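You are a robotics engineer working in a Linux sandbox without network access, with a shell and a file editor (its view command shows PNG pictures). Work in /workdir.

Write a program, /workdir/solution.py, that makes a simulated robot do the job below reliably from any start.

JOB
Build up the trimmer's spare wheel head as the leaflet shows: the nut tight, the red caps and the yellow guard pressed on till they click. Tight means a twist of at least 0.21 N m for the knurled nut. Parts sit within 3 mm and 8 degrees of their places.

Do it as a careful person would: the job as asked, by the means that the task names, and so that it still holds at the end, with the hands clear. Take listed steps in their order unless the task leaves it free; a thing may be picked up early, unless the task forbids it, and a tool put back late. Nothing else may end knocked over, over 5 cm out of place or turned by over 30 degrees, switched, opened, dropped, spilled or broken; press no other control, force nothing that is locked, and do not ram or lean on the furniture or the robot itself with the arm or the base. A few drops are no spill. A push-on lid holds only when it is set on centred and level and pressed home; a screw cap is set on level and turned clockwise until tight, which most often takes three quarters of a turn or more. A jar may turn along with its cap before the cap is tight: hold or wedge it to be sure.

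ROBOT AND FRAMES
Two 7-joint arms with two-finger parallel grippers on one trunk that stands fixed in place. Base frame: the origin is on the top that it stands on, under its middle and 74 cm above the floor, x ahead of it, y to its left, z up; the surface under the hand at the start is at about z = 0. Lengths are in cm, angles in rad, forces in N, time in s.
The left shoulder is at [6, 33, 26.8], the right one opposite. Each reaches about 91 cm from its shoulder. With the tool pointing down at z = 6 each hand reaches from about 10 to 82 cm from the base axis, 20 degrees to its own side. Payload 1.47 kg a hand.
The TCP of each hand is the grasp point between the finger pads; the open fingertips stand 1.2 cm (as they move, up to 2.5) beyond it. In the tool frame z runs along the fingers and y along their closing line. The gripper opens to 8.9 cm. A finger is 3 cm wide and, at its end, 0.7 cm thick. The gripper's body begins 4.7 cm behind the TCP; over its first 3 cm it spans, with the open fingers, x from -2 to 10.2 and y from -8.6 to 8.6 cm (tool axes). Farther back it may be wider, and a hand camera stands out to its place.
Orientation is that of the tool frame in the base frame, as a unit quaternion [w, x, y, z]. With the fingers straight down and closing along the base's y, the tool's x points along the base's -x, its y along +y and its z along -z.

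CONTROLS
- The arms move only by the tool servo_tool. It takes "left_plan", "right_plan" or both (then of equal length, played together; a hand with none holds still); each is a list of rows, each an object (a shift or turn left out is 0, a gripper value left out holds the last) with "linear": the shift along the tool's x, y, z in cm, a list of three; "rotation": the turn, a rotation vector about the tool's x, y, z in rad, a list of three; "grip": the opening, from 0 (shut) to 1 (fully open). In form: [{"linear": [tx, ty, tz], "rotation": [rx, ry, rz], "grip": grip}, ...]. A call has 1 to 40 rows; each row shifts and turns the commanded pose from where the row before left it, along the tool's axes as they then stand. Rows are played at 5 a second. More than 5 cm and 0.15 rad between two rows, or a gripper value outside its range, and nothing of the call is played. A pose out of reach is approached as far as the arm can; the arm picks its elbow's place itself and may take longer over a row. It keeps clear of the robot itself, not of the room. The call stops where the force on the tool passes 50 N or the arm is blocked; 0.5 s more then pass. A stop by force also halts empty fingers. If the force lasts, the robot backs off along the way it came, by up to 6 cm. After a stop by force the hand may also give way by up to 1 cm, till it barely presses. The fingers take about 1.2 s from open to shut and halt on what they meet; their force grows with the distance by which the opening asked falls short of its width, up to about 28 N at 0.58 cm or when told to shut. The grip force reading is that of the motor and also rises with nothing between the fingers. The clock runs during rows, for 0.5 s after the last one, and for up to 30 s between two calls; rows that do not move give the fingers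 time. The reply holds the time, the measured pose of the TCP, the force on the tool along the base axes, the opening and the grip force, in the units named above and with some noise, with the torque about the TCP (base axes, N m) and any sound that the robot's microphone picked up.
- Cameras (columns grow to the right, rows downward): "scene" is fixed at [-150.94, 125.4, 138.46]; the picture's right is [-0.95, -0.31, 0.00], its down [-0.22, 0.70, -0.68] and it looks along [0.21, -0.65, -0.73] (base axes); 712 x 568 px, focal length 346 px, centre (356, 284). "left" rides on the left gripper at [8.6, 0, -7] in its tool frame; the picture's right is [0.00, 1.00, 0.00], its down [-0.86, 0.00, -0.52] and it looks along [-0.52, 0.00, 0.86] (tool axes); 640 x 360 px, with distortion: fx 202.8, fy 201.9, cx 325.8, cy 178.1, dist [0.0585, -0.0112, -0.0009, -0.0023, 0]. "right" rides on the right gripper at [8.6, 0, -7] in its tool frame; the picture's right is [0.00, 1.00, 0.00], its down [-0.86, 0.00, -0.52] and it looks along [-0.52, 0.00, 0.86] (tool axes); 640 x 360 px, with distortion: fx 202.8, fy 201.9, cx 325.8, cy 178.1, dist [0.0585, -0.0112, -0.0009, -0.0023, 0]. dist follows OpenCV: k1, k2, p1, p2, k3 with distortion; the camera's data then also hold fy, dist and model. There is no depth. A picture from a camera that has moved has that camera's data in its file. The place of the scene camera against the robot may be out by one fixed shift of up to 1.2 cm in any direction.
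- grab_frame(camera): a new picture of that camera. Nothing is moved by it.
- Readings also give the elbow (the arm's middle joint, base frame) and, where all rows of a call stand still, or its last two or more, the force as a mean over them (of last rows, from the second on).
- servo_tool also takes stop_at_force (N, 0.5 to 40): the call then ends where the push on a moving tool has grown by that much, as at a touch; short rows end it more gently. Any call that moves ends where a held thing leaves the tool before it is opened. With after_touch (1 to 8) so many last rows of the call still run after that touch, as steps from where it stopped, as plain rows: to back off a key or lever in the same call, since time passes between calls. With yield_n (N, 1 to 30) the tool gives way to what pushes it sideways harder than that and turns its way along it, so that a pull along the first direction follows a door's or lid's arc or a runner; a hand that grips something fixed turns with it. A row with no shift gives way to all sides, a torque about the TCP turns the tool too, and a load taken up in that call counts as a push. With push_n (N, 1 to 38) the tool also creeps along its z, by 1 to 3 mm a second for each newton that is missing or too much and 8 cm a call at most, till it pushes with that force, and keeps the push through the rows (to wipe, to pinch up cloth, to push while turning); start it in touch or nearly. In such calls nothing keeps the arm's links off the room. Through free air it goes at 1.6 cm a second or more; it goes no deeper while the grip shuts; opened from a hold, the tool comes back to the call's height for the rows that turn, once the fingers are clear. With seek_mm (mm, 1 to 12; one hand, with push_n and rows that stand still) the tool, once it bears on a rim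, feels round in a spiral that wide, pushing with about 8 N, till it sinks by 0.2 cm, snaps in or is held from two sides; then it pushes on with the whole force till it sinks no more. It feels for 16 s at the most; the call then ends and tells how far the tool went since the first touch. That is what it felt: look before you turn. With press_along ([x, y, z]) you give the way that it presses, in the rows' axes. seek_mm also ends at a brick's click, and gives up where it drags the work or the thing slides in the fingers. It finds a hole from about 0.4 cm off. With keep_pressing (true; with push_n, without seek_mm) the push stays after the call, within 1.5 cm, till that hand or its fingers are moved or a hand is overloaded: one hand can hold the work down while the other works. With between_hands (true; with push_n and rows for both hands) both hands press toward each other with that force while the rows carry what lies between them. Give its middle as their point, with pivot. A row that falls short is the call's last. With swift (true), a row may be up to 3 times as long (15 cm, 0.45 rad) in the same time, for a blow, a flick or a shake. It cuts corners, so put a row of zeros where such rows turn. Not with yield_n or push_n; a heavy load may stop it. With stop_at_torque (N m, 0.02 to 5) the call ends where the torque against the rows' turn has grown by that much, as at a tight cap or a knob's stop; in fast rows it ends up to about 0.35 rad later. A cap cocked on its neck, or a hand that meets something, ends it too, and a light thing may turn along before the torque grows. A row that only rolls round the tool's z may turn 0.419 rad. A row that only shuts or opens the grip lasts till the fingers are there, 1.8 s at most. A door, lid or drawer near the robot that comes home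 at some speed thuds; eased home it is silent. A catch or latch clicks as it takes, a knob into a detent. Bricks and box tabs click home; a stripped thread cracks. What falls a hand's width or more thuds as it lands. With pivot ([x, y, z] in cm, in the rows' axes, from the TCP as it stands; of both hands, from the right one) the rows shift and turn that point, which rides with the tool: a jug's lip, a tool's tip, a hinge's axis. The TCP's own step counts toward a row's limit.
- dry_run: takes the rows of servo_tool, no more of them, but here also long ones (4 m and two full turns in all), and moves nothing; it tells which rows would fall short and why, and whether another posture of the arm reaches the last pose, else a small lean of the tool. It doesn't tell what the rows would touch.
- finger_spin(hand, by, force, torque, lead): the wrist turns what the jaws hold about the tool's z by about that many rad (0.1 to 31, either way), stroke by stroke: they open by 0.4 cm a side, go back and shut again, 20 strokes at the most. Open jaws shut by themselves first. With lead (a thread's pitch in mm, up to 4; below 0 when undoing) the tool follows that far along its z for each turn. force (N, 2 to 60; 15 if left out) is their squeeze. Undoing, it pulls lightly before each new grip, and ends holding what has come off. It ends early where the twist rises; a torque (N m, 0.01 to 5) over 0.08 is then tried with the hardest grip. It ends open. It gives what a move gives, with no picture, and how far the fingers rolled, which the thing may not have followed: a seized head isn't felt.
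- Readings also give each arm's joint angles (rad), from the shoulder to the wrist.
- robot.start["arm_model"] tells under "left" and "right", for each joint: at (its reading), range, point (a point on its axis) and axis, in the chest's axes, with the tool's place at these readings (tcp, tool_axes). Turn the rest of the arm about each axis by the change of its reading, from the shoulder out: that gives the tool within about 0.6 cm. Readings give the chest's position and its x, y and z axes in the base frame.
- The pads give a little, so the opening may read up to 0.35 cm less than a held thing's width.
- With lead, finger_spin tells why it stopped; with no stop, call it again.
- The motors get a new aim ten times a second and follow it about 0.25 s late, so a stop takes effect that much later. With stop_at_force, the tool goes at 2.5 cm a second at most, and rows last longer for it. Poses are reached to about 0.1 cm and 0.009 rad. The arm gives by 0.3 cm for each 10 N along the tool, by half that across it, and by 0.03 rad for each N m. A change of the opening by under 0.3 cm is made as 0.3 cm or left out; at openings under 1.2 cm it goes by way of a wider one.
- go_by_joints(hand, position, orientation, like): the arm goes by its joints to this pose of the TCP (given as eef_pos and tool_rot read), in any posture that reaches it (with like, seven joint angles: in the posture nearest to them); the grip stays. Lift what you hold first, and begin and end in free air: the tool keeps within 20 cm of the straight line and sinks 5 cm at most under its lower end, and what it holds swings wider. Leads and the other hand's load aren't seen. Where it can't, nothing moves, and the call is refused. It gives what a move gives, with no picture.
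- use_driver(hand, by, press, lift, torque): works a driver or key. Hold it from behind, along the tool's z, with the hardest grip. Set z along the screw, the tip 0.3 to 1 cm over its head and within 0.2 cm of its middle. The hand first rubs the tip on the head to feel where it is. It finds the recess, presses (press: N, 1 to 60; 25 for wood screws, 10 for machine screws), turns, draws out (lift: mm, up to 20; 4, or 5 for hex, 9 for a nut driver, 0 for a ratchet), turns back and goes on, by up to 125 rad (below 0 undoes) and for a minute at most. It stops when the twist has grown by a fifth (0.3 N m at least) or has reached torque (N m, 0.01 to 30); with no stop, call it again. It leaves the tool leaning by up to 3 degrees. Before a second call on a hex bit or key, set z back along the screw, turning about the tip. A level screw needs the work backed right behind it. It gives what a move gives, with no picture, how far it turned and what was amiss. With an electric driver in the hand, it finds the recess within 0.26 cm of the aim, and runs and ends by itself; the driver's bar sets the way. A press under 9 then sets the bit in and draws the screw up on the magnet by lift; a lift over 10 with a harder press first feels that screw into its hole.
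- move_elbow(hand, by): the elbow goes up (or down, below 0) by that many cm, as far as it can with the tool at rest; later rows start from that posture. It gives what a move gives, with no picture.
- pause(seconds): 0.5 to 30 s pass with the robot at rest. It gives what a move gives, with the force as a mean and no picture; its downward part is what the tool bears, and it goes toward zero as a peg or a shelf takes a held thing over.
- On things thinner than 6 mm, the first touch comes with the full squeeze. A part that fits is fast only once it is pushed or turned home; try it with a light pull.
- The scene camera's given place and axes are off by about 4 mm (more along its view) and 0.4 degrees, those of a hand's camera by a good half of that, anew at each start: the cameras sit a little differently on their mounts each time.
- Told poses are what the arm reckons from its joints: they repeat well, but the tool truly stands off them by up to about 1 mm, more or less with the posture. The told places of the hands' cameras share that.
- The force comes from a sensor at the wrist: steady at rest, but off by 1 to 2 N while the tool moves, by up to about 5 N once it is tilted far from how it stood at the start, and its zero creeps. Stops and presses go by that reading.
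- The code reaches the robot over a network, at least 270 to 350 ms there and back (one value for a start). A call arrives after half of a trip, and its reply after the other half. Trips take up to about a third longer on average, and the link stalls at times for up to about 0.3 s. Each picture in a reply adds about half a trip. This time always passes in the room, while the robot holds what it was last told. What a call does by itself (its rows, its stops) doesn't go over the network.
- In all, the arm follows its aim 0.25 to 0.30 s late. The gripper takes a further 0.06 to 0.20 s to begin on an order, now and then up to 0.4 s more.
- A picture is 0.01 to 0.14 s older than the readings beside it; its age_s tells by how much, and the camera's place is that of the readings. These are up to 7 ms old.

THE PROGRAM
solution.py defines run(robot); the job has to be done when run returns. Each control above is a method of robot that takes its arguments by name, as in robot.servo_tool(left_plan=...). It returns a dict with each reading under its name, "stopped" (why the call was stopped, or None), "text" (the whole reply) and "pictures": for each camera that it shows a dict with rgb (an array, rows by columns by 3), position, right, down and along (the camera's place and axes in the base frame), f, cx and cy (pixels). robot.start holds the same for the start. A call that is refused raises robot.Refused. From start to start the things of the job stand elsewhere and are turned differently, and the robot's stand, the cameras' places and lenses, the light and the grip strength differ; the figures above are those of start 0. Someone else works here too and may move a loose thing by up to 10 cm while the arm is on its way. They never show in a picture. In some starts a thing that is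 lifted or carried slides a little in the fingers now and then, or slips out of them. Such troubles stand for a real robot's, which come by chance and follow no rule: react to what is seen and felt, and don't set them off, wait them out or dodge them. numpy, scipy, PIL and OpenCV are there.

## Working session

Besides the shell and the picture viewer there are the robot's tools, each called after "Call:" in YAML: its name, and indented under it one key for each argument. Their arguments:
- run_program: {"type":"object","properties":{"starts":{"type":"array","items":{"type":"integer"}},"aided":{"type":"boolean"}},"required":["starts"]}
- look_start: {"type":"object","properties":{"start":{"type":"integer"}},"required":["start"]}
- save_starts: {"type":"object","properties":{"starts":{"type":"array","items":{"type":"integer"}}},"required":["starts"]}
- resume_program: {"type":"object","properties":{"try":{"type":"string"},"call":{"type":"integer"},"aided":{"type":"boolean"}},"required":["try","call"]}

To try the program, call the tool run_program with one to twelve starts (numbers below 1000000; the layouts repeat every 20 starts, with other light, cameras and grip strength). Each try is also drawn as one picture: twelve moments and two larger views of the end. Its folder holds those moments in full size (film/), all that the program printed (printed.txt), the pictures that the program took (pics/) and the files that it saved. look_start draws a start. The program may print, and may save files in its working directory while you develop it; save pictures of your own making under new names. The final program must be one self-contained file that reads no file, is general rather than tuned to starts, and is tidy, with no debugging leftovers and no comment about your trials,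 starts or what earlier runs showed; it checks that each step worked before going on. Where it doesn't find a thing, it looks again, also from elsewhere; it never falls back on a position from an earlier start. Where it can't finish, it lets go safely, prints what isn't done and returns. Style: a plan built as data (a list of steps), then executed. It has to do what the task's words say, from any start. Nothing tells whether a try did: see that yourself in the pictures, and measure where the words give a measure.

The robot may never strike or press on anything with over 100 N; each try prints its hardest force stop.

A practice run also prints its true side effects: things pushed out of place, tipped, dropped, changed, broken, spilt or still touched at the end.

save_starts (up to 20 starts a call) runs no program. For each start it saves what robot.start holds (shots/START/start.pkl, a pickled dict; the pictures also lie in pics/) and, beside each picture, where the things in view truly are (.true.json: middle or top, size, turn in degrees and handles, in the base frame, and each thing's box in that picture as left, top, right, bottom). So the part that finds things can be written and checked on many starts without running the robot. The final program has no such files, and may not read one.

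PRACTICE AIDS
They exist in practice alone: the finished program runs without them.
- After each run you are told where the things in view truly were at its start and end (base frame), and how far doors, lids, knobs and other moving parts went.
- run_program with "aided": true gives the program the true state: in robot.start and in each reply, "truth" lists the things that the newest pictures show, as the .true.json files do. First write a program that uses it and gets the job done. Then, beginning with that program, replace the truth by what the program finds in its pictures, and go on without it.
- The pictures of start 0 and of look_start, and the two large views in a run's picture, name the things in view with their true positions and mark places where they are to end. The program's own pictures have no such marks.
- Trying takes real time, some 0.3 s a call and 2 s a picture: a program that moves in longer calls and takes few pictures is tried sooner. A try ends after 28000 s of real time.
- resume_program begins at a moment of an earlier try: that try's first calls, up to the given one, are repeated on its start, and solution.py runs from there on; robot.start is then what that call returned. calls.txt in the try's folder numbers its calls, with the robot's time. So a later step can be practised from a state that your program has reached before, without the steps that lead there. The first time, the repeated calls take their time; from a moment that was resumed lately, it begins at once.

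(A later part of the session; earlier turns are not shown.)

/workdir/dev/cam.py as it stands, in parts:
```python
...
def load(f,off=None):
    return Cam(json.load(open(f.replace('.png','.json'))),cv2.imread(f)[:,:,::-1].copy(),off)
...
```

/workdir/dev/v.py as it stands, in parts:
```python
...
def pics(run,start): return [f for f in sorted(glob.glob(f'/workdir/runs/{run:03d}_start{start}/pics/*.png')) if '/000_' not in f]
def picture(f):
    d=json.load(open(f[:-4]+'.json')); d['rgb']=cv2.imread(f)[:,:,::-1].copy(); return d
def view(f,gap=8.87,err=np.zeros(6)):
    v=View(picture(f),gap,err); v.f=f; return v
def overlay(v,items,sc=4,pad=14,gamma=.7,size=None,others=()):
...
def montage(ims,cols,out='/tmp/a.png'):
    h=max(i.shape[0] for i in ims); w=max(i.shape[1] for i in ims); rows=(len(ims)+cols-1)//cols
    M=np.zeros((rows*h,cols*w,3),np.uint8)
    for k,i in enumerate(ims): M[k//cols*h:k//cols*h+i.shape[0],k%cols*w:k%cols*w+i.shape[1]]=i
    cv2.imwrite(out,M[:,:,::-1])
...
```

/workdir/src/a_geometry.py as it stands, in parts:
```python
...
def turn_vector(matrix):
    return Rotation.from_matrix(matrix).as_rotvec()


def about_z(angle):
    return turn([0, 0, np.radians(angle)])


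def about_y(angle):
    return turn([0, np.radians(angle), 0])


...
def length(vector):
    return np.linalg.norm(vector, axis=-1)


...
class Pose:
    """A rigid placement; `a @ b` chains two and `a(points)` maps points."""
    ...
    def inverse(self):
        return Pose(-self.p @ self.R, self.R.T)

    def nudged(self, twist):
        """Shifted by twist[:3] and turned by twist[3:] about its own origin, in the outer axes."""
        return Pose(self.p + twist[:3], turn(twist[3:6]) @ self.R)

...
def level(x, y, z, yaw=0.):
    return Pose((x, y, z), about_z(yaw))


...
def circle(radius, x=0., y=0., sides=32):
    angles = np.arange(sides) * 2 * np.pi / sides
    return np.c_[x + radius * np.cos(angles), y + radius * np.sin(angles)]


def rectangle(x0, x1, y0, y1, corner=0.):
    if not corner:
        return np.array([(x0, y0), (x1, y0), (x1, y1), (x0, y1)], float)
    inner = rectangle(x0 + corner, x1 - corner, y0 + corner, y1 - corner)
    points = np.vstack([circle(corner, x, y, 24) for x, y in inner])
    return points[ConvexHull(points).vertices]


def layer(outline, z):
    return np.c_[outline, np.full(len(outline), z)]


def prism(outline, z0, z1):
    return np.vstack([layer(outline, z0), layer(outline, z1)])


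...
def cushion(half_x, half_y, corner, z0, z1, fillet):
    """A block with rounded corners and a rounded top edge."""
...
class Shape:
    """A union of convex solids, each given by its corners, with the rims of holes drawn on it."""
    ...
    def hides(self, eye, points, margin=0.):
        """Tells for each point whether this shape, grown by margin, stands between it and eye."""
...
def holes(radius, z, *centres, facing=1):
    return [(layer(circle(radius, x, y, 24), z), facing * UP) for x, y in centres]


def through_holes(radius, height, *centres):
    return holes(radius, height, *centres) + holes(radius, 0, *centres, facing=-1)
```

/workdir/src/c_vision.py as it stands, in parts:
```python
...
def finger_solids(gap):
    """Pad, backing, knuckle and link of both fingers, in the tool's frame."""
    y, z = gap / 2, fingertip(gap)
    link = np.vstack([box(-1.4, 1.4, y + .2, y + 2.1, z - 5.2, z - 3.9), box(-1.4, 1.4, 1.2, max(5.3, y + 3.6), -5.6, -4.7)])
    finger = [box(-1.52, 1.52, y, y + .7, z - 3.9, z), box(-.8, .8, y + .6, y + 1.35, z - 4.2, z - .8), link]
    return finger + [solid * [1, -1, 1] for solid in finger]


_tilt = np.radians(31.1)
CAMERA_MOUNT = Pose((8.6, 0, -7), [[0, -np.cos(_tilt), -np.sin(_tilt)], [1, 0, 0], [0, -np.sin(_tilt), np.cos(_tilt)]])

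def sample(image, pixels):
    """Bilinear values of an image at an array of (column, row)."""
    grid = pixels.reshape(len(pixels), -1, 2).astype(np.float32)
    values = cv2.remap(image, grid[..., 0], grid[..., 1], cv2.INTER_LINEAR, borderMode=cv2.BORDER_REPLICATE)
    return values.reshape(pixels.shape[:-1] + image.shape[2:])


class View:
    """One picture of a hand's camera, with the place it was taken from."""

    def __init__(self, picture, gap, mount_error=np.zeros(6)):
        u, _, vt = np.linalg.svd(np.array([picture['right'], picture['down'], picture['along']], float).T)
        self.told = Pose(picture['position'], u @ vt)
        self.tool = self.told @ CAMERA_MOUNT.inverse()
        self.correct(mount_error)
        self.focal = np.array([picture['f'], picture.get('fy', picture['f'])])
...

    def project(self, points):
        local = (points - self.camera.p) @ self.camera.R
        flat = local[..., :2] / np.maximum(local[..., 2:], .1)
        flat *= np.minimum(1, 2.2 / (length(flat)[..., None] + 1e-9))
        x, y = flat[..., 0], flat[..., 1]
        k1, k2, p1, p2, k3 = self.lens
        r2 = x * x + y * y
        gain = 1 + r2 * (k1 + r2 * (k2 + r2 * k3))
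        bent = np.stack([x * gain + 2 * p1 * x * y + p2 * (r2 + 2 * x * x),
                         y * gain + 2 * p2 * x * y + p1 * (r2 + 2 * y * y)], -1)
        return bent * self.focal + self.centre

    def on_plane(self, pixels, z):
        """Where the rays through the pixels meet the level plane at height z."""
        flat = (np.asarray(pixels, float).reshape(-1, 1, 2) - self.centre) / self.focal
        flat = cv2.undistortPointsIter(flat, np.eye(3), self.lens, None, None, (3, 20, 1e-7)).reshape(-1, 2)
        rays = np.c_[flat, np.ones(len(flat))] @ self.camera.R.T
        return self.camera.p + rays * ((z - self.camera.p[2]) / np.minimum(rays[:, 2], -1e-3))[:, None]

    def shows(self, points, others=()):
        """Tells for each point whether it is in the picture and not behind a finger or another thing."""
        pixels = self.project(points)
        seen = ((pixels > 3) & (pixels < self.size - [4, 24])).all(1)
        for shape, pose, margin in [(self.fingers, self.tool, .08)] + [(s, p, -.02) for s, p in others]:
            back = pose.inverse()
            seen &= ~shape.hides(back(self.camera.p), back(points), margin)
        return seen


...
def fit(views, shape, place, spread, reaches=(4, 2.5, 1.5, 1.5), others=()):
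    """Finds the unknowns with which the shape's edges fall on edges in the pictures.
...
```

```bash
cd /workdir; cat > src/b_things.py <<'E'


# ---------------------------------------------------------------- the things of the job

DECK = 4.6
LEFT_SPINDLE, RIGHT_SPINDLE, STUD, DOWEL = (0., 1.455), (0., -2.), (-5.81, -.57), (-3.81, -.57)
GUARD_PINS = [(4.47, 1.87), (4.47, -1.87)]


def post(radius, centre, z0, z1):
    return prism(circle(radius, *centre, sides=16), z0, z1)


def ring(radius, height, bore):
    return Shape([prism(circle(radius), 0, height)], through_holes(bore, height, (0, 0)))


CASTING_SHAPE = Shape(
    [cushion(9.17, 7.78, 1.43, 0, 1.77, .43), cushion(7.8, 4.6, 1.27, 1.77, DECK, .28),
     post(.39, LEFT_SPINDLE, DECK, 7.27), post(.39, RIGHT_SPINDLE, DECK, 7.27), post(.29, STUD, DECK, 7.27),
     post(.2, DOWEL, DECK, 5.77), *[post(.24, pin, DECK, 5.52) for pin in GUARD_PINS]],
    holes(.56, 1.8, *rectangle(-7.21, 7.21, -6.32, 6.32)), spacing=.3)
BOARD_SHAPE = Shape([box(-11, 11, -11, 11, 0, .9)], spacing=.6)
BUSH_SHAPE = Shape([prism(circle(.95), 0, .3), prism(circle(.65), .3, 2)], through_holes(.4, 2, (0, 0)))
SHIELD_SHAPE = Shape([prism(rectangle(-2.25, 2.25, -4, 4, .55), 0, .2), box(2, 2.25, -3, 3, .2, 2)],
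                     through_holes(.7, .2, (-.88, 1.73), (-.88, -1.73)))
CAP_SHAPE = Shape([np.vstack([prism(circle(.85), 0, 1.3), layer(circle(.55), 1.6)])], holes(.4, 0, (0, 0), facing=-1))
GUIDE_SHAPE = Shape([prism(np.vstack([rectangle(-2.55, 1.5, -1.3, 1.3), [(2.55, .4), (2.55, -.4)]]), 0, 1.6)],
                    through_holes(.33, 1.6, (.78, 0), (-1.22, 0)))
GUARD_SHAPE = Shape([box(-2.3, 2.3, -2.8, 2.8, 4, 4.3), box(2, 2.3, -2.8, 2.8, 0, 4.3), box(.4, 2.3, -2.8, 2.8, 0, 1.15)],
                    through_holes(.26, 1.15, (1.4, 1.87), (1.4, -1.87)))
SHAPES={'flanged bush':BUSH_SHAPE,'dust shield':SHIELD_SHAPE,'spare feed wheel':ring(1.95,1.2,.7),'spare pinch wheel':ring(1.35,1.2,.7),'edge guide':GUIDE_SHAPE,'spindle cap':CAP_SHAPE,'knurled nut':ring(1.4,1.6,.3),'finger guard':GUARD_SHAPE,'wheel board':BOARD_SHAPE,'guard board':BOARD_SHAPE,'head casting':CASTING_SHAPE}
E
cat > /tmp/t.py <<'E'
exec(open('dev/v.py').read())
import pickle
def truthpose(t): return level(t['centre'][0],t['centre'][1],t['foot_top_z'][0],t['yaw']+90)
def sil(v,S,P):
    m=np.zeros(v.image.shape[:2],np.uint8)
    for c in S.solids: cv2.fillConvexPoly(m,cv2.convexHull((v.project(P(c))*8).astype(np.int32)),1,8,3)
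    return m
D={}
ims=[]
for s in range(20):
    run=8+s//10; T=json.load(open(f'runs/{run:03d}_start{s}/truth.json')); F=pics(run,s)
    for k in (2,3,4,5):
        v=view(F[k]); L=np.log(v.image+4)
        g=np.array([(x,y,0) for x in np.arange(12,42,1.) for y in np.arange(-55,60,1.)]); g=g[v.shows(g)]
        c=sample(L,v.project(g)); ok=(c[:,1]-c[:,0]>.1)&(c[:,1]-c[:,0]<.5)&(c[:,1]-c[:,2]>.05); tab=np.median(c[ok],0)
        D.setdefault('tab',[]).append(tab)
        N=L-tab; f=np.dstack([N[...,0]-N[...,1],N[...,2]-N[...,1],N.mean(2)])
        for t in T:
            S=SHAPES.get(t['name'])
            if S is None or t['tilt']>0 : continue
            P=truthpose(t)
            if v.shows(P(S.corners)).mean()<.95: continue
            x,sup=fit([v],S,lambda x,v:P.nudged(np.r_[x[:2],0,0,0,x[2]]),[.4,.4,.03])
            P=P.nudged(np.r_[x[:2],0,0,0,x[2]])
            m=cv2.erode(sil(v,S,P),np.ones((3,3)))>0
            D.setdefault(t['name'],[]).append((np.percentile(f[m],[10,50,90],axis=0),sup))
tab=np.array(D.pop('tab')); print(np.percentile(np.c_[tab[:,0]-tab[:,1],tab[:,2]-tab[:,1],np.exp(tab[:,1])],[0,10,50,90,100],axis=0).T)
for k,l in D.items():
    a=np.array([x[0] for x in l]); sup=np.array([x[1] for x in l])
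    print(k,len(l),'sup',np.percentile(sup,[0,10,50]))
    for j,n in enumerate('abl'): print('   ',n,'p10',np.percentile(a[:,0,j],[5,50]),'med',np.percentile(a[:,1,j],[0,5,50,95,100]),'p90',np.percentile(a[:,2,j],[50,95]))
E
time python /tmp/t.py
```

```text
[[ -0.333  -0.309  -0.264  -0.216  -0.197]
 [ -0.279  -0.245  -0.214  -0.148  -0.125]
 [105.293 119.927 139.857 154.941 176.347]]
dust shield 17 sup [0.285 0.32  0.459]
    a p10 [0.127 0.161] med [0.171 0.176 0.199 0.214 0.219] p90 [0.254 0.308]
    b p10 [0.101 0.133] med [0.196 0.202 0.217 0.232 0.241] p90 [0.238 0.26 ]
    l p10 [-1.344 -1.008] med [-0.974 -0.965 -0.807 -0.462 -0.448] p90 [-0.611 -0.317]
edge guide 28 sup [0.411 0.698 0.804]
    a p10 [-0.541 -0.309] med [-0.281 -0.267 -0.25  -0.218 -0.204] p90 [-0.178 -0.129]
    b p10 [0.656 0.745] med [0.672 0.719 0.808 0.849 0.868] p90 [0.85  1.054]
    l p10 [-1.78  -0.875] med [-0.804 -0.426 -0.169  0.135  0.272] p90 [-0.077  0.19 ]
spindle cap 68 sup [0.229 0.492 0.742]
    a p10 [0.287 0.956] med [0.914 1.034 1.119 1.196 1.242] p90 [1.284 1.385]
    b p10 [0.075 0.121] med [0.125 0.131 0.159 0.195 0.221] p90 [0.207 0.296]
    l p10 [-1.615 -1.12 ] med [-0.81  -0.724 -0.534 -0.362 -0.243] p90 [-0.265 -0.044]
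finger guard 33 sup [0.506 0.551 0.623]
    a p10 [0.322 0.355] med [0.328 0.336 0.373 0.403 0.429] p90 [0.397 0.45 ]
    b p10 [-1.383 -0.926] med [-1.154 -0.965 -0.719 -0.552 -0.463] p90 [-0.547 -0.443]
    l p10 [-1.114 -0.542] med [-0.233 -0.138 -0.057  0.136  0.293] p90 [0.01  0.212]
guard board 18 sup [0.435 0.449 0.652]
    a p10 [0.056 0.088] med [0.096 0.106 0.122 0.131 0.142] p90 [0.21  0.259]
    b p10 [0.064 0.136] med [0.248 0.248 0.266 0.283 0.295] p90 [0.282 0.304]
    l p10 [-0.913 -0.742] med [-0.496 -0.487 -0.393 -0.302 -0.246] p90 [-0.256 -0.124]
flanged bush 49 sup [0.35  0.459 0.582]
    a p10 [0.226 0.315] med [0.301 0.346 0.389 0.431 0.439] p90 [0.462 0.534]
    b p10 [-1.146 -0.984] med [-0.684 -0.621 -0.498 -0.342 -0.306] p90 [-0.216 -0.014]
    l p10 [-1.57  -1.262] med [-1.223 -1.084 -0.691 -0.176  0.1  ] p90 [-0.404  0.165]
spare feed wheel 38 sup [0.504 0.574 0.697]
    a p10 [0.122 0.168] med [0.195 0.205 0.223 0.239 0.243] p90 [0.232 0.249]
    b p10 [0.149 0.168] med [0.153 0.158 0.181 0.199 0.202] p90 [0.205 0.221]
    l p10 [-1.174 -0.861] med [-0.205 -0.13   0.048  0.331  0.43 ] p90 [0.177 0.41 ]
spare pinch wheel 35 sup [0.507 0.571 0.641]
    a p10 [0.107 0.155] med [0.187 0.199 0.219 0.235 0.238] p90 [0.232 0.246]
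    b p10 [0.153 0.167] med [0.16  0.165 0.184 0.194 0.198] p90 [0.219 0.255]
    l p10 [-1.277 -1.068] med [-0.456 -0.364 -0.166  0.297  0.36 ] p90 [0.049 0.424]
knurled nut 36 sup [0.42  0.43  0.516]
    a p10 [0.18  0.265] med [0.228 0.282 0.39  0.416 0.42 ] p90 [0.417 0.437]
    b p10 [-0.737 -0.637] med [-0.567 -0.56  -0.515 -0.239  0.027] p90 [-0.149  0.104]
    l p10 [-1.388 -1.04 ] med [-0.813 -0.613 -0.171  0.608  0.697] p90 [-0.079  0.68 ]
wheel board 24 sup [0.467 0.509 0.692]
    a p10 [0.075 0.095] med [0.09  0.099 0.115 0.127 0.131] p90 [0.149 0.172]
    b p10 [0.18  0.189] med [0.252 0.258 0.276 0.289 0.291] p90 [0.29  0.299]
    l p10 [-0.617 -0.589] med [-0.502 -0.489 -0.445 -0.348 -0.327] p90 [-0.304 -0.238]
head casting 1 sup [0.431 0.431 0.431]
    a p10 [-0.508 -0.508] med [-0.308 -0.308 -0.308 -0.308 -0.308] p90 [0.135 0.135]
    b p10 [-0.666 -0.666] med [-0.377 -0.377 -0.377 -0.377 -0.377] p90 [0.114 0.114]
    l p10 [-0.672 -0.672] med [-0.416 -0.416 -0.416 -0.416 -0.416] p90 [0.379 0.379]
real	0m4.136s
user	0m4.231s
sys	0m0.060s
```

```bash
cd /workdir; cat > /tmp/t.py <<'E'
exec(open('dev/v.py').read())
COL={'bench':((0,0,0),(.05,.05,.6)),'green':((-.33,-.42,-.4),(.15,.17,.7)),'slate':((.115,.27,-.5),(.035,.04,.4)),
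'black':((.21,.21,-.95),(.04,.05,.45)),'white':((.22,.18,0),(.035,.04,.4)),'red':((1.1,.16,-.6),(.25,.12,.6)),'blue':((-.25,.8,-.4),(.13,.2,.7)),'yellow':((.38,-.6,-.4),(.08,.33,.7)),'tan':((.5,-.13,.1),(.07,.08,.4))}
PAL=np.array([(0,90,0),(0,255,0),(70,70,140),(0,0,0),(255,255,255),(255,0,0),(0,120,255),(255,255,0),(255,140,60),(128,128,128)],np.uint8)
def labels(v):
    L=np.log(cv2.GaussianBlur(v.image,(0,0),.7)+4)
    g=np.array([(x,y,0) for x in np.arange(12,42,1.) for y in np.arange(-55,60,1.)]); g=g[v.shows(g)]
    c=sample(L,v.project(g)); ok=(c[:,1]-c[:,0]>.12)&(c[:,1]-c[:,0]<.45)&(c[:,1]-c[:,2]>.05); tab=np.median(c[ok],0)
    N=L-tab; f=np.dstack([N[...,0]-N[...,1],N[...,2]-N[...,1],N.mean(2)])
    d=np.dstack([(((f-np.array(m))/np.array(s))**2).sum(2) for m,s in COL.values()]+[np.full(f.shape[:2],9)])
    return d.argmin(2),f
import sys
ims=[]
for s,k in [(2,3),(2,4),(1,3),(9,2),(14,2),(15,4),(7,3),(11,4)]:
    v=view(pics(8+s//10,s)[k]); lab,f=labels(v)
    ims.append(np.hstack([picture(v.f)['rgb'][::-1,::-1][90:,130:520],PAL[lab][::-1,::-1][90:,130:520]]))
montage(ims,2)
E
time python /tmp/t.py
```

```text
real	0m1.092s
user	0m1.190s
sys	0m0.096s
```

View /tmp/a.png

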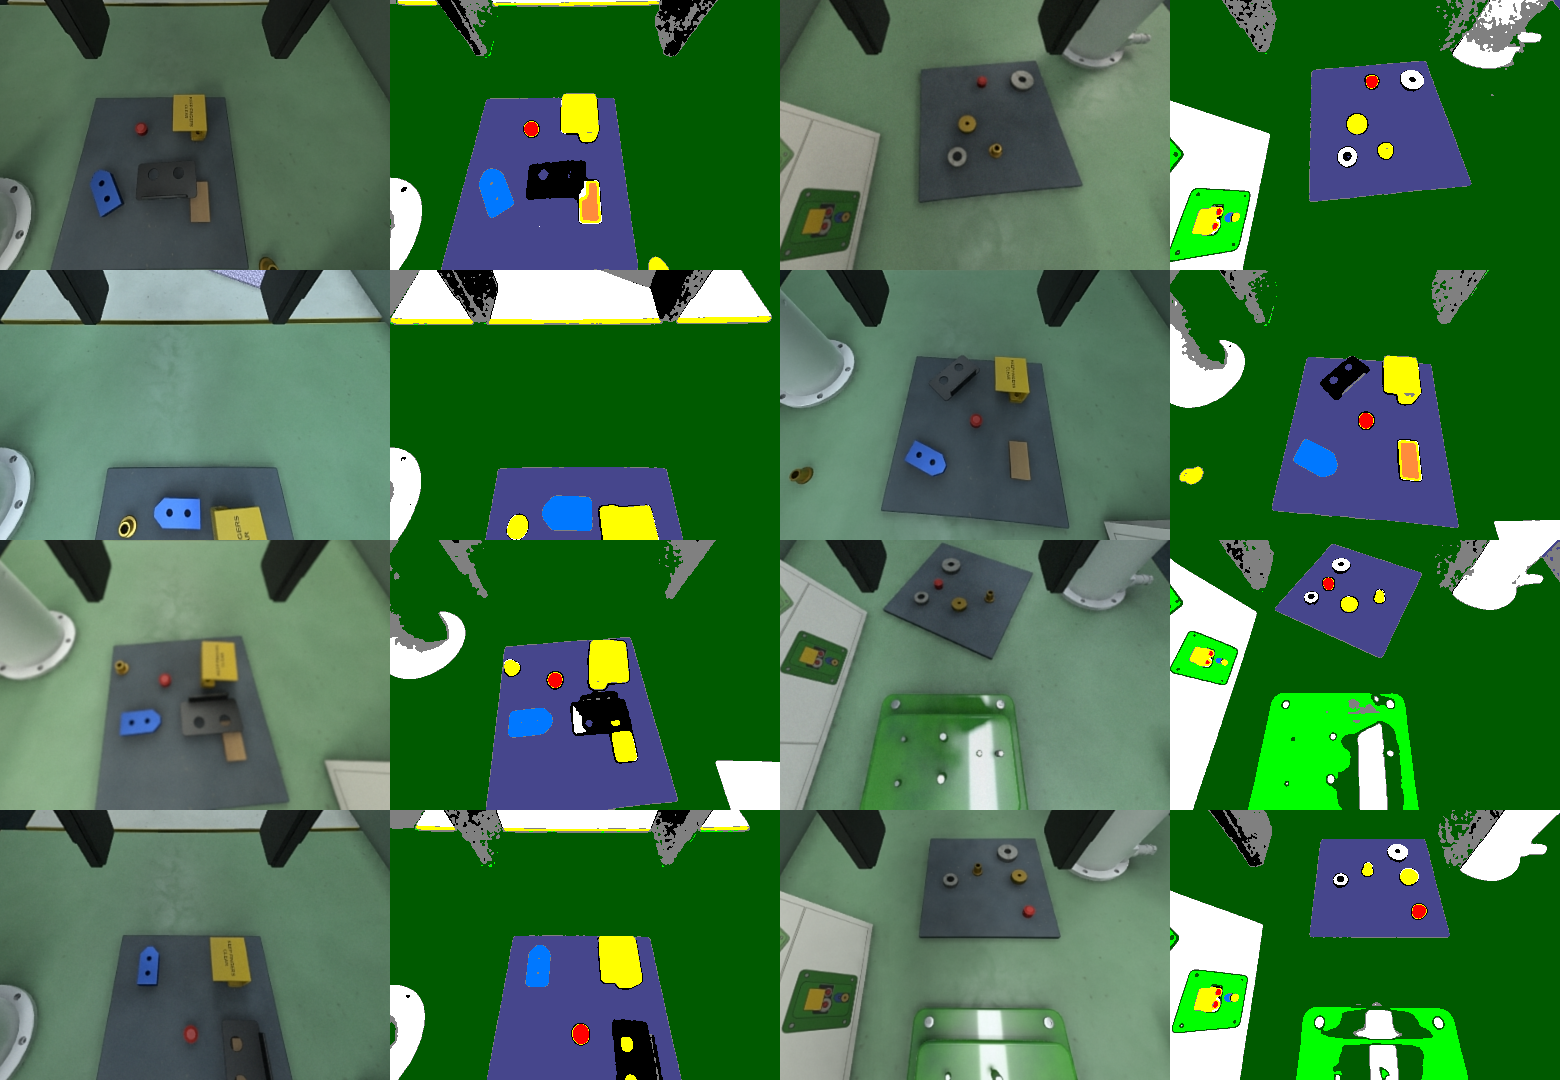

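```bash
cd /workdir; cat > /tmp/t.py <<'E'
exec(open('dev/v.py').read())
def tabc(v):
    L=np.log(cv2.GaussianBlur(v.image,(0,0),.7)+4)
    g=np.array([(x,y,0) for x in np.arange(12,42,1.) for y in np.arange(-55,60,1.)]); g=g[v.shows(g)]
    c=sample(L,v.project(g)); ok=(c[:,1]-c[:,0]>.12)&(c[:,1]-c[:,0]<.4)&(c[:,1]-c[:,2]>.05); return L,np.median(c[ok],0),ok.mean()
for run,s in ((11,21),(11,25),(6,0)):
    for h in ('left','right'):
        o=[]
        for f in pics(run,s):
            if h in f[-10:]:
                L,t,k=tabc(view(f)); o.append(f'{t[0]-t[1]:.2f},{t[2]-t[1]:.2f},{np.exp(t[1]):.0f}')
        print(run,s,h,' '.join(o[:12]))
ims=[]
for s,k in ((1,2),(9,2),(2,3),(14,2),(15,2)):
    T=json.load(open(f'runs/{8+s//10:03d}_start{s}/truth.json')); b=[t for t in T if t['name']=='guard board'][0]; B=level(*b['centre'][:2],0,b['yaw']+90)
    v=view(pics(8+s//10,s)[k]); L,t,_=tabc(v); N=L-t; f=np.dstack([N[...,0]-N[...,1],N[...,2]-N[...,1],N.mean(2)])
    x,sup=fit([v],BOARD_SHAPE,lambda x,v:B.nudged(np.r_[x[:2],0,0,0,x[2]]),[.4,.4,.03]); B=B.nudged(np.r_[x[:2],0,0,0,x[2]])
    g=np.array([[(x,y,1.6) for y in np.arange(11,-11,-.06)] for x in np.arange(11,-11,-.06)]); px=v.project(B(g))
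    ims.append(sample(v.image,px).astype(np.uint8)); ff=sample(f.astype(np.float32),px)
    m=cv2.erode(((ff[...,0]>.33)&(ff[...,0]<.6)&(ff[...,1]>-.3)&(ff[...,2]>-.3)).astype(np.uint8),np.ones((9,9)))>0
    print(s,np.percentile(ff[m],[10,50,90],axis=0).T.ravel(),g[m].min(0),g[m].max(0))
montage(ims,5)
E
time python /tmp/t.py
```

```text
11 21 left -0.28,-0.24,134 -0.27,-0.25,126 -0.27,-0.25,150 -0.26,-0.25,170 -0.27,-0.24,143 -0.28,-0.25,122 -0.27,-0.24,129
11 21 right -0.27,-0.25,133 -0.26,-0.24,133 -0.25,-0.24,144 -0.26,-0.24,163 -0.25,-0.23,133 -0.25,-0.23,142 -0.26,-0.24,137
11 25 left -0.24,-0.22,122 -0.25,-0.22,115 -0.25,-0.22,117 -0.24,-0.22,149 -0.24,-0.22,119 -0.24,-0.21,117 -0.22,-0.20,116
11 25 right -0.26,-0.26,114 -0.25,-0.24,113 -0.26,-0.25,128 -0.26,-0.25,118 -0.25,-0.25,107 -0.25,-0.25,115 -0.26,-0.25,112
6 0 left -0.25,-0.23,121 -0.26,-0.23,117 -0.27,-0.24,125 -0.22,-0.20,110 -0.25,-0.23,109 -0.27,-0.23,108 -0.26,-0.23,107 -0.25,-0.22,111 -0.26,-0.22,109
6 0 right -0.23,-0.25,121 -0.24,-0.26,111 -0.24,-0.27,124 -0.23,-0.25,111 -0.22,-0.23,117 -0.25,-0.29,106 -0.23,-0.23,111 -0.24,-0.27,111 -0.24,-0.27,121 -0.23,-0.24,123 -0.24,-0.26,114 -0.23,-0.25,124
1 [ 0.423  0.43   0.436 -0.13  -0.116 -0.104 -0.146 -0.099 -0.068] [ 4.94 -6.46  1.6 ] [ 6.74 -2.62  1.6 ]
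9 [ 0.422  0.428  0.434 -0.126 -0.116 -0.102 -0.144 -0.11  -0.066] [ 4.76 -6.52  1.6 ] [ 6.44 -2.74  1.6 ]
2 [ 0.411  0.418  0.424 -0.106 -0.092 -0.07  -0.007  0.053  0.086] [ 4.82 -6.34  1.6 ] [ 6.68 -2.56  1.6 ]
14 [ 0.375  0.379  0.385 -0.135 -0.125 -0.113 -0.24  -0.202 -0.177] [ 5.18 -6.4   1.6 ] [ 6.68 -4.72  1.6 ]
15 [ 0.405  0.415  0.425 -0.152 -0.137 -0.123 -0.155 -0.102 -0.061] [ 5.  -6.4  1.6] [ 6.74 -3.82  1.6 ]
real	0m1.877s
user	0m1.768s
sys	0m0.204s
```

View /tmp/a.png

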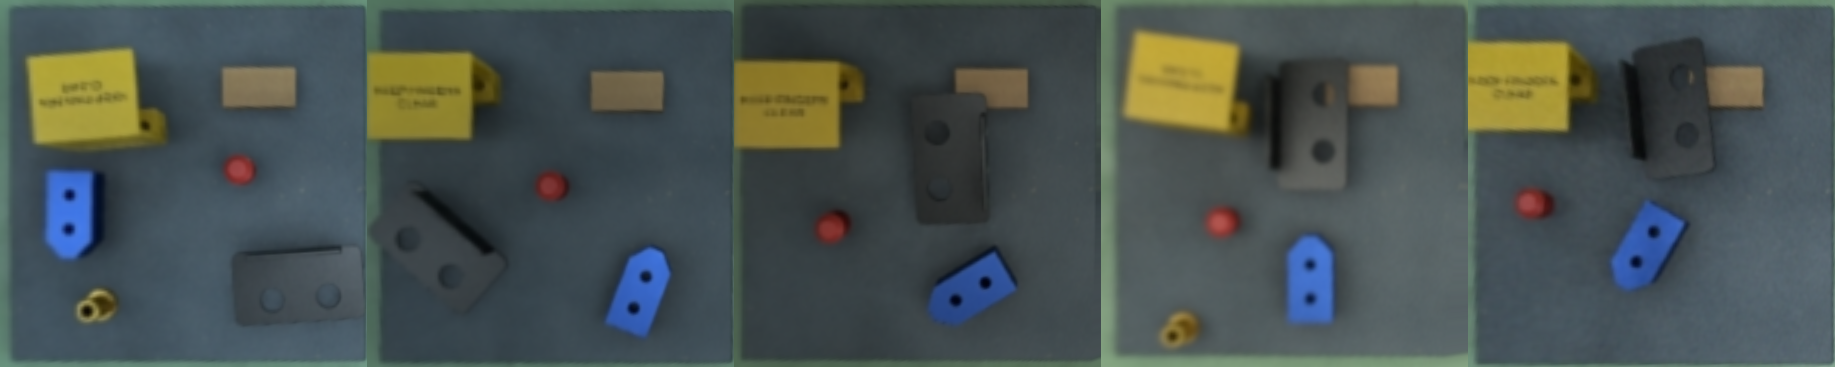

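```bash
cd /workdir; cat > src/b_things.py <<'E'


# ---------------------------------------------------------------- the things of the job

DECK = 4.6
LEFT_SPINDLE, RIGHT_SPINDLE, STUD, DOWEL = (0., 1.455), (0., -2.), (-5.81, -.57), (-3.81, -.57)
GUARD_PINS = [(4.47, 1.87), (4.47, -1.87)]

# Middle and spread of each colour, as the logarithms of red and of blue over green, less the bench's.
COLOURS = {
    'bench': ((0, 0), (.05, .05)), 'green': ((-.33, -.42), (.15, .17)), 'slate': ((.115, .27), (.035, .04)),
    'grey': ((.215, .19), (.04, .05)), 'red': ((1.1, .16), (.25, .12)), 'blue': ((-.25, .8), (.13, .2)),
    'yellow': ((.38, -.65), (.09, .3)), 'tan': ((.41, -.11), (.05, .06))}


@dataclass
class Grip:
    """Where an upright part is taken: the point between the fingertips, and the tool's yaw on the part."""
    width: float
    tips: tuple
    yaw: float = 0.


@dataclass(eq=False)
class Kind:
    name: str
    colours: tuple
    shape: Shape
    grip: Grip = None
    count: int = 1
    round: bool = False
    falls: list = field(default_factory=list)       # the other ways it can come to rest, as rotations


@dataclass(eq=False)
class Thing:
    kind: Kind
    pose: Pose
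    score: float = 1.

    @property
    def middle(self):
        return self.pose(self.kind.shape.middle)

    @property
    def corners(self):
        return self.pose(self.kind.shape.corners)


def post(radius, centre, z0, z1):
    return prism(circle(radius, *centre, sides=16), z0, z1)


def ring(radius, height, bore):
    return Shape([prism(circle(radius), 0, height)], through_holes(bore, height, (0, 0)))


CASTING = Kind('head casting', ('green',), Shape(
    [cushion(9.17, 7.78, 1.43, 0, 1.77, .43), cushion(7.8, 4.6, 1.27, 1.77, DECK, .28),
     post(.39, LEFT_SPINDLE, DECK, 7.27), post(.39, RIGHT_SPINDLE, DECK, 7.27), post(.29, STUD, DECK, 7.27),
     post(.2, DOWEL, DECK, 5.77), *[post(.24, pin, DECK, 5.52) for pin in GUARD_PINS]],
    holes(.56, 1.8, *rectangle(-7.21, 7.21, -6.32, 6.32)), spacing=.3))
LEAFLET = Kind('leaflet', ('grey',), Shape([box(0, .1, -21, 21, 0, 29.7) @ about_y(-27)], spacing=.8))
BOARD = Kind('board', ('slate',), Shape([box(-11, 11, -11, 11, 0, .9)], spacing=.6), count=2)
BLOCK = Kind('rest block', ('tan',), Shape([box(-1.2, 1.2, -2.2, 2.2, 0, .7)]))

BUSH = Kind('flanged bush', ('yellow',), Shape(
    [prism(circle(.95), 0, .3), prism(circle(.65), .3, 2)], through_holes(.4, 2, (0, 0))),
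    Grip(1.3, (0, 0, .7)), count=2, round=True, falls=[about_y(101), about_y(180)])
SHIELD = Kind('dust shield', ('grey',), Shape(
    [prism(rectangle(-2.25, 2.25, -4, 4, .55), 0, .2), box(2, 2.25, -3, 3, .2, 2)],
    through_holes(.7, .2, (-.88, 1.73), (-.88, -1.73))), Grip(.25, (2.125, 0, .8), 90))
FEED_WHEEL = Kind('feed wheel', ('grey',), ring(1.95, 1.2, .7), Grip(3.9, (0, 0, .6)), round=True)
PINCH_WHEEL = Kind('pinch wheel', ('grey',), ring(1.35, 1.2, .7), Grip(2.7, (0, 0, .6)), round=True)
CAP = Kind('spindle cap', ('red',), Shape(
    [np.vstack([prism(circle(.85), 0, 1.3), layer(circle(.55), 1.6)])], holes(.4, 0, (0, 0), facing=-1)),
    Grip(1.7, (0, 0, .45)), count=2, round=True, falls=[about_y(90), about_y(180)])
GUIDE = Kind('edge guide', ('blue',), Shape(
    [prism(np.vstack([rectangle(-2.55, 1.5, -1.3, 1.3), [(2.55, .4), (2.55, -.4)]]), 0, 1.6)],
    through_holes(.33, 1.6, (.78, 0), (-1.22, 0))), Grip(2.6, (-.5, 0, .4)))
NUT = Kind('knurled nut', ('yellow', 'tan'), ring(1.4, 1.6, .3), Grip(2.8, (0, 0, .4)), round=True)
GUARD = Kind('finger guard', ('yellow',), Shape(
    [box(-2.3, 2.3, -2.8, 2.8, 4, 4.3), box(2, 2.3, -2.8, 2.8, 0, 4.3), box(.4, 2.3, -2.8, 2.8, 0, 1.15)],
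    through_holes(.26, 1.15, (1.4, 1.87), (1.4, -1.87))), Grip(5.6, (1.4, 0, 2.5)))
PARTS = [BUSH, SHIELD, FEED_WHEEL, PINCH_WHEEL, CAP, GUIDE, NUT, GUARD]
E
python - <<'E'
import re
s=open('/workdir/src/c_vision.py').read()
a=s.index('_tilt = np.radians'); b=s.index('def sample(')
s=s[:a]+s[b:]
a=s.index('class View:'); b=s.index('    def project(')
s=s[:a]+'''def camera_pose(picture):
    u, _, vt = np.linalg.svd(np.array([picture['right'], picture['down'], picture['along']], float).T)
    return Pose(picture['position'], u @ vt)


@dataclass
class Camera:
    """What is known of a hand's camera: its told place on the tool, the error of that, and the bench's tint in it."""
    mount: Pose
    error: np.ndarray = field(default_factory=lambda: np.zeros(6))
    bench_tint: np.ndarray = None


class View:
    """One picture of a hand's camera, with the place it was taken from."""

    def __init__(self, picture, camera, gap):
        self.told = camera_pose(picture)
        self.tool = self.told @ camera.mount.inverse()
        self.correct(camera.error)
        self.focal = np.array([picture['f'], picture.get('fy', picture['f'])])
        self.centre = np.array([picture['cx'], picture['cy']])
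        self.lens = np.array(picture.get('dist', np.zeros(5)), float)
        self.image = cv2.GaussianBlur(np.asarray(picture['rgb'], np.float32), (0, 0), .6)
        self.size = np.array(self.image.shape[1::-1])
        self.frame = rectangle(0, self.size[0] - 1, 0, self.size[1] - 24).astype(np.float32)
        self.fingers = Shape(finger_solids(gap), spacing=20)
        logs = np.log(cv2.GaussianBlur(self.image, (0, 0), .7) + 4)
        tint = logs[..., [0, 2]] - logs[..., [1]]
        if camera.bench_tint is None:
            camera.bench_tint = self.commonest(tint)
        misfit = [length((tint - camera.bench_tint - middle) / spread) for middle, spread in COLOURS.values()]
        self.colour = np.argmin(misfit + [np.full_like(misfit[0], 3.2)], axis=0)
        self.colour[self.covered(self.fingers, self.tool, 2)] = len(COLOURS)
        self.colour[self.size[1] - 24:] = len(COLOURS)

    def commonest(self, tint):
        """The tint that most of the bench top in view has."""
        spots = np.mgrid[12:42, -55:55, :1].reshape(3, -1).T
        tints = sample(tint, self.project(spots[self.shows(spots)]))
        alike = length(tints[:, None] - tints[::10]) < .05
        return np.median(tints[alike[:, alike.sum(0).argmax()]], axis=0)

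    def correct(self, mount_error):
        self.camera = self.told @ Pose().nudged(mount_error)

'''+s[b:]
s=s.replace('''        for shape, pose, margin in [(self.fingers, self.tool, .08)] + [(s, p, -.02) for s, p in others]:
            back = pose.inverse()
            seen &= ~shape.hides(back(self.camera.p), back(points), margin)
        return seen
''','''        for shape, pose, margin in [(self.fingers, self.tool, .08)] + [(t.kind.shape, t.pose, -.02) for t in others]:
            back = pose.inverse()
            seen &= ~shape.hides(back(self.camera.p), back(points), margin)
        return seen

    def covered(self, shape, pose, margin):
        """The pixels that a shape covers, and those within margin of them."""
        mask = np.zeros(self.image.shape[:2], np.uint8)
        for solid in shape.solids:
            cv2.fillConvexPoly(mask, cv2.convexHull(self.project(pose(solid)).round().astype(np.int32)), 1)
        return cv2.dilate(mask, np.ones((2 * margin + 1,) * 2)) > 0

    def patches(self, colours, explained=()):
        """The convex hulls of the patches in these colours, largest first, without what is explained."""
        mask = np.isin(self.colour, [list(COLOURS).index(name) for name in colours]).astype(np.uint8)
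        for thing in explained:
            mask[self.covered(thing.kind.shape, thing.pose, 2)] = 0
        mask = cv2.morphologyEx(mask, cv2.MORPH_OPEN, np.ones((3, 3)))
        contours = cv2.findContours(mask, cv2.RETR_EXTERNAL, cv2.CHAIN_APPROX_SIMPLE)[0]
        contours = sorted((c for c in contours if cv2.contourArea(c) > 20), key=cv2.contourArea, reverse=True)
        return [cv2.convexHull(c.astype(np.float32)) for c in contours]

    def silhouette(self, points):
        """The part of the points' convex hull that lies in the picture, with its area."""
        return cv2.intersectConvexConvex(cv2.convexHull(self.project(points).astype(np.float32)), self.frame)

    def overlap(self, points, patch):
        """How well the points' silhouette and a patch cover each other, from 0 to 1."""
        area, hull = self.silhouette(points)
        shared = cv2.intersectConvexConvex(hull, patch)[0] if area > 1 else 0
        return shared / (area + cv2.contourArea(patch) - shared)
''')
s+='''

FLAT = [0, 1, 5]


def refit(views, thing, spread, reaches=(4, 2.5, 1.5, 1.5), others=()):
    """The thing where its edges are seen, and the share of them found. spread holds the six expected errors."""
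    free = np.flatnonzero(spread)

    def place(unknowns, _=None):
        twist = np.zeros(6)
        twist[free] = unknowns
        return thing.pose.nudged(twist)

    unknowns, support = fit(views, thing.kind.shape, place, np.array(spread)[free], reaches, others)
    return Thing(thing.kind, place(unknowns), thing.score), support


def centre_of(patch):
    moments = cv2.moments(patch)
    return np.array([moments['m10'], moments['m01']]) / moments['m00']


def lay_on(view, patch, kind, rotation, floor):
    """A thing of this kind, turned so, that rests on the floor where the patch is seen."""
    corners = kind.shape.corners @ rotation.T
    middle = rotation @ kind.shape.middle
    foot = floor - corners[:, 2].min()
    spot = view.on_plane(centre_of(patch), foot + middle[2])[0]
    thing = Thing(kind, Pose((*(spot - middle)[:2], foot), rotation))
    thing.score = view.overlap(thing.corners, patch)
    return thing


def slide_onto(sightings, thing, stride):
    """Slides and turns a thing, in ever smaller strides, till it best covers its patch in each view."""
    def score(pose):
        return np.mean([view.overlap(pose(thing.kind.shape.corners), patch) for view, patch in sightings])

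    steps = np.eye(6)[FLAT] * [1, 1, 1, 1, 1, 1 / thing.kind.shape.radius]
    pose, best = thing.pose, score(thing.pose)
    while stride > .08:
        trials = [pose.nudged(stride * step) for step in (*steps, *-steps)]
        scores = [score(trial) for trial in trials]
        if max(scores) > best + 1e-4:
            pose, best = trials[np.argmax(scores)], max(scores)
        else:
            stride /= 2
    return Thing(thing.kind, pose, best)


def readings_of(view, patch, kind, floor):
    """The ways in which the patch can be a small thing of this kind, each with its score."""
    for rest in [np.eye(3), *kind.falls]:
        yaws = [0] if kind.round and abs(rest[2, 2]) > .99 else range(0, 360, 20)
        guesses = sorted((lay_on(view, patch, kind, about_z(yaw) @ rest, floor) for yaw in yaws), key=lambda t: -t.score)
        for guess in guesses[:4]:
            if guess.score < .45:
                break
            guess = slide_onto([(view, patch)], guess, .3)
            lean = .05 if kind is SHIELD else 0
            thing, support = refit([view], guess, [.3, .3, 4 * lean, lean, lean, 0 if len(yaws) == 1 else .15])
            thing.score = view.overlap(thing.corners, patch) * np.sqrt(support)
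            yield thing
'''
open('/workdir/src/c_vision.py','w').write(s)
s=open('/workdir/dev/v.py').read()
s=s.replace('''def view(f,gap=8.87,err=np.zeros(6)):
    v=View(picture(f),gap,err); v.f=f; return v''','''_t=np.radians(31.1)
MOUNT=Pose((8.6,0,-7),[[0,-np.cos(_t),-np.sin(_t)],[1,0,0],[0,-np.sin(_t),np.cos(_t)]])
def view(f,cam=None,gap=8.87):
    v=View(picture(f),cam or Camera(MOUNT),gap); v.f=f; return v
def truthpose(t): return level(t['centre'][0],t['centre'][1],t['foot_top_z'][0],t['yaw']+90)''')
open('/workdir/dev/v.py','w').write(s)
E
cat > /tmp/t.py <<'E'
exec(open('dev/v.py').read())
import time
for s in range(20):
    run=8+s//10; T=json.load(open(f'runs/{run:03d}_start{s}/truth.json')); F=pics(run,s); t0=time.time()
    cam=Camera(MOUNT); V=[view(F[k],cam) for k in (0,1,2)]; t1=time.time()
    lf=[t for t in T if 'leaflet' in t['name']][0]; ca=[t for t in T if 'casting' in t['name']][0]
    o=[]
    for v in V[:2]:
        P=[p for p in v.patches(['grey']) if v.on_plane(centre_of(p),8)[0][0]>35 and abs(v.on_plane(centre_of(p),8)[0][1])<45][0]
        th=slide_onto([(v,P)],Thing(LEAFLET,level(45,0,0)),4); th2,sup=refit([v],th,[1,1,0,0,.03,.03],(8,4,2))
        c=th2.corners; o.append(f"{th.score:.2f} {th2.pose.p[:2]} {th2.pose.yaw:.1f} lean {27+np.degrees(turn_vector(th2.pose.R)[1]):.1f} {sup:.2f}")
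    print(s,cam.bench_tint,lf['centre'][:2],lf['yaw']+90,lf['size'],o,round(t1-t0,2))
E
time python /tmp/t.py
```

```text
0 [-0.24  -0.211] [59.8, 8.2] -1.0 [42.0, 19.3, 26.5] ['0.67 [50.426 -4.454] -1.1 lean 28.3 0.58', '0.93 [50.672  7.974] -0.8 lean 26.4 0.78'] 0.13
1 [-0.327 -0.157] [56.9, 1.7] -5.0 [42.0, 19.3, 26.5] ['0.94 [47.584  3.073] -4.7 lean 29.8 0.97', '0.93 [47.609  2.327] -4.4 lean 26.9 0.73'] 0.09
2 [-0.252 -0.24 ] [53.0, 7.2] 1.0 [42.0, 19.3, 26.5] ['0.96 [43.862  0.582] 1.6 lean 27.5 0.85', '0.95 [43.582  7.022] 1.5 lean 26.9 0.69'] 0.09
3 [-0.294 -0.237] [53.5, -1.3] 0.0 [42.0, 19.3, 26.5] ['0.97 [44.044 -1.194] -0.2 lean 29.7 0.96', '0.94 [44.542 -0.582] -2.2 lean 27.3 0.60'] 0.09
4 [-0.283 -0.15 ] [59.2, 11.0] 0.0 [42.0, 19.3, 26.5] ['0.67 [49.677 -3.976] -0.3 lean 28.8 0.56', '0.95 [49.681 10.968] -0.1 lean 26.9 0.75'] 0.09
5 [-0.277 -0.149] [58.3, -1.4] 1.0 [42.0, 19.3, 26.5] ['1.21 [43.982 -0.415] 1.1 lean 27.2 0.25', '0.97 [48.891 -2.005] 1.2 lean 26.8 0.73'] 0.1
6 [-0.233 -0.273] [57.9, 8.2] 3.0 [42.0, 19.3, 26.5] ['0.61 [49.129 -7.012] -0.5 lean 25.8 0.29', '0.93 [48.297  7.731] 2.8 lean 27.0 0.75'] 0.1
7 [-0.273 -0.189] [59.6, 8.1] 1.0 [42.0, 19.3, 26.5] ['0.64 [49.439  3.36 ] -6.9 lean 26.6 0.25', '0.91 [50.194  7.945] 0.4 lean 28.8 0.86'] 0.1
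8 [-0.329 -0.18 ] [59.6, 2.1] 0.0 [42.0, 19.3, 26.5] ['1.18 [42.749 -0.425] -0.2 lean 27.0 0.34', '0.94 [51.034  1.618] 0.4 lean 28.1 0.71'] 0.1
9 [-0.321 -0.183] [57.7, -7.4] 3.0 [42.0, 19.3, 26.5] ['1.62 [38.772  0.395] -2.9 lean 27.0 0.15', '0.95 [48.655 -7.857] 2.6 lean 27.3 0.76'] 0.09
10 [-0.311 -0.218] [53.0, 1.4] 4.0 [42.0, 19.3, 26.5] ['1.52 [53.098 11.25 ] -0.5 lean 27.0 0.10', '0.94 [43.836  0.514] 4.1 lean 27.1 0.56'] 0.09
11 [-0.229 -0.22 ] [53.0, 4.2] 6.0 [42.0, 19.3, 26.5] ['0.94 [58.518  9.053] 7.9 lean 27.0 0.16', '0.95 [43.232  3.388] 5.9 lean 27.3 0.68'] 0.1
12 [-0.263 -0.217] [58.0, 1.8] -3.0 [42.0, 19.3, 26.5] ['0.95 [48.769  3.029] -3.7 lean 30.0 0.95', '0.93 [49.058  2.383] -3.3 lean 26.3 0.74'] 0.1
13 [-0.269 -0.204] [52.7, -8.4] 0.0 [42.0, 19.3, 26.5] ['0.98 [43.196 -7.772] -3.2 lean 27.6 0.67', '0.95 [43.548 -8.524] -0.4 lean 27.6 0.72'] 0.1
14 [-0.219 -0.238] [58.3, -4.4] 1.0 [42.0, 19.3, 26.5] ['0.93 [48.765 -4.205] -2.4 lean 27.4 0.57', '0.90 [48.471 -4.795] 0.7 lean 28.8 0.79'] 0.09
15 [-0.27  -0.178] [58.3, -4.8] 0.0 [42.0, 19.3, 26.5] ['1.14 [47.757 -1.834] -0.2 lean 26.6 0.03', '0.93 [49.08  -4.568] -0.4 lean 25.4 0.74'] 0.09
16 [-0.225 -0.236] [54.2, -2.4] 1.0 [42.0, 19.3, 26.5] ['0.98 [44.798 -2.747] 1.3 lean 30.0 0.92', '0.94 [44.703 -2.75 ] 1.2 lean 27.9 0.72'] 0.09
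17 [-0.255 -0.241] [58.4, 3.5] -3.0 [42.0, 19.3, 26.5] ['0.98 [48.872  4.018] -2.6 lean 29.1 0.94', '0.95 [49.275  3.952] -2.5 lean 28.5 0.79'] 0.1
18 [-0.286 -0.245] [53.4, 4.4] 3.0 [42.0, 19.3, 26.5] ['0.96 [44.282  2.541] 2.6 lean 27.0 0.86', '0.94 [43.496  3.954] 2.4 lean 27.2 0.66'] 0.1
19 [-0.257 -0.219] [57.4, 10.6] -1.0 [42.0, 19.3, 26.5] ['0.97 [47.763  2.742] -0.9 lean 26.4 0.83', '0.93 [48.132 10.668] -0.8 lean 26.9 0.73'] 0.1
real	0m2.799s
user	0m2.708s
sys	0m0.281s
```

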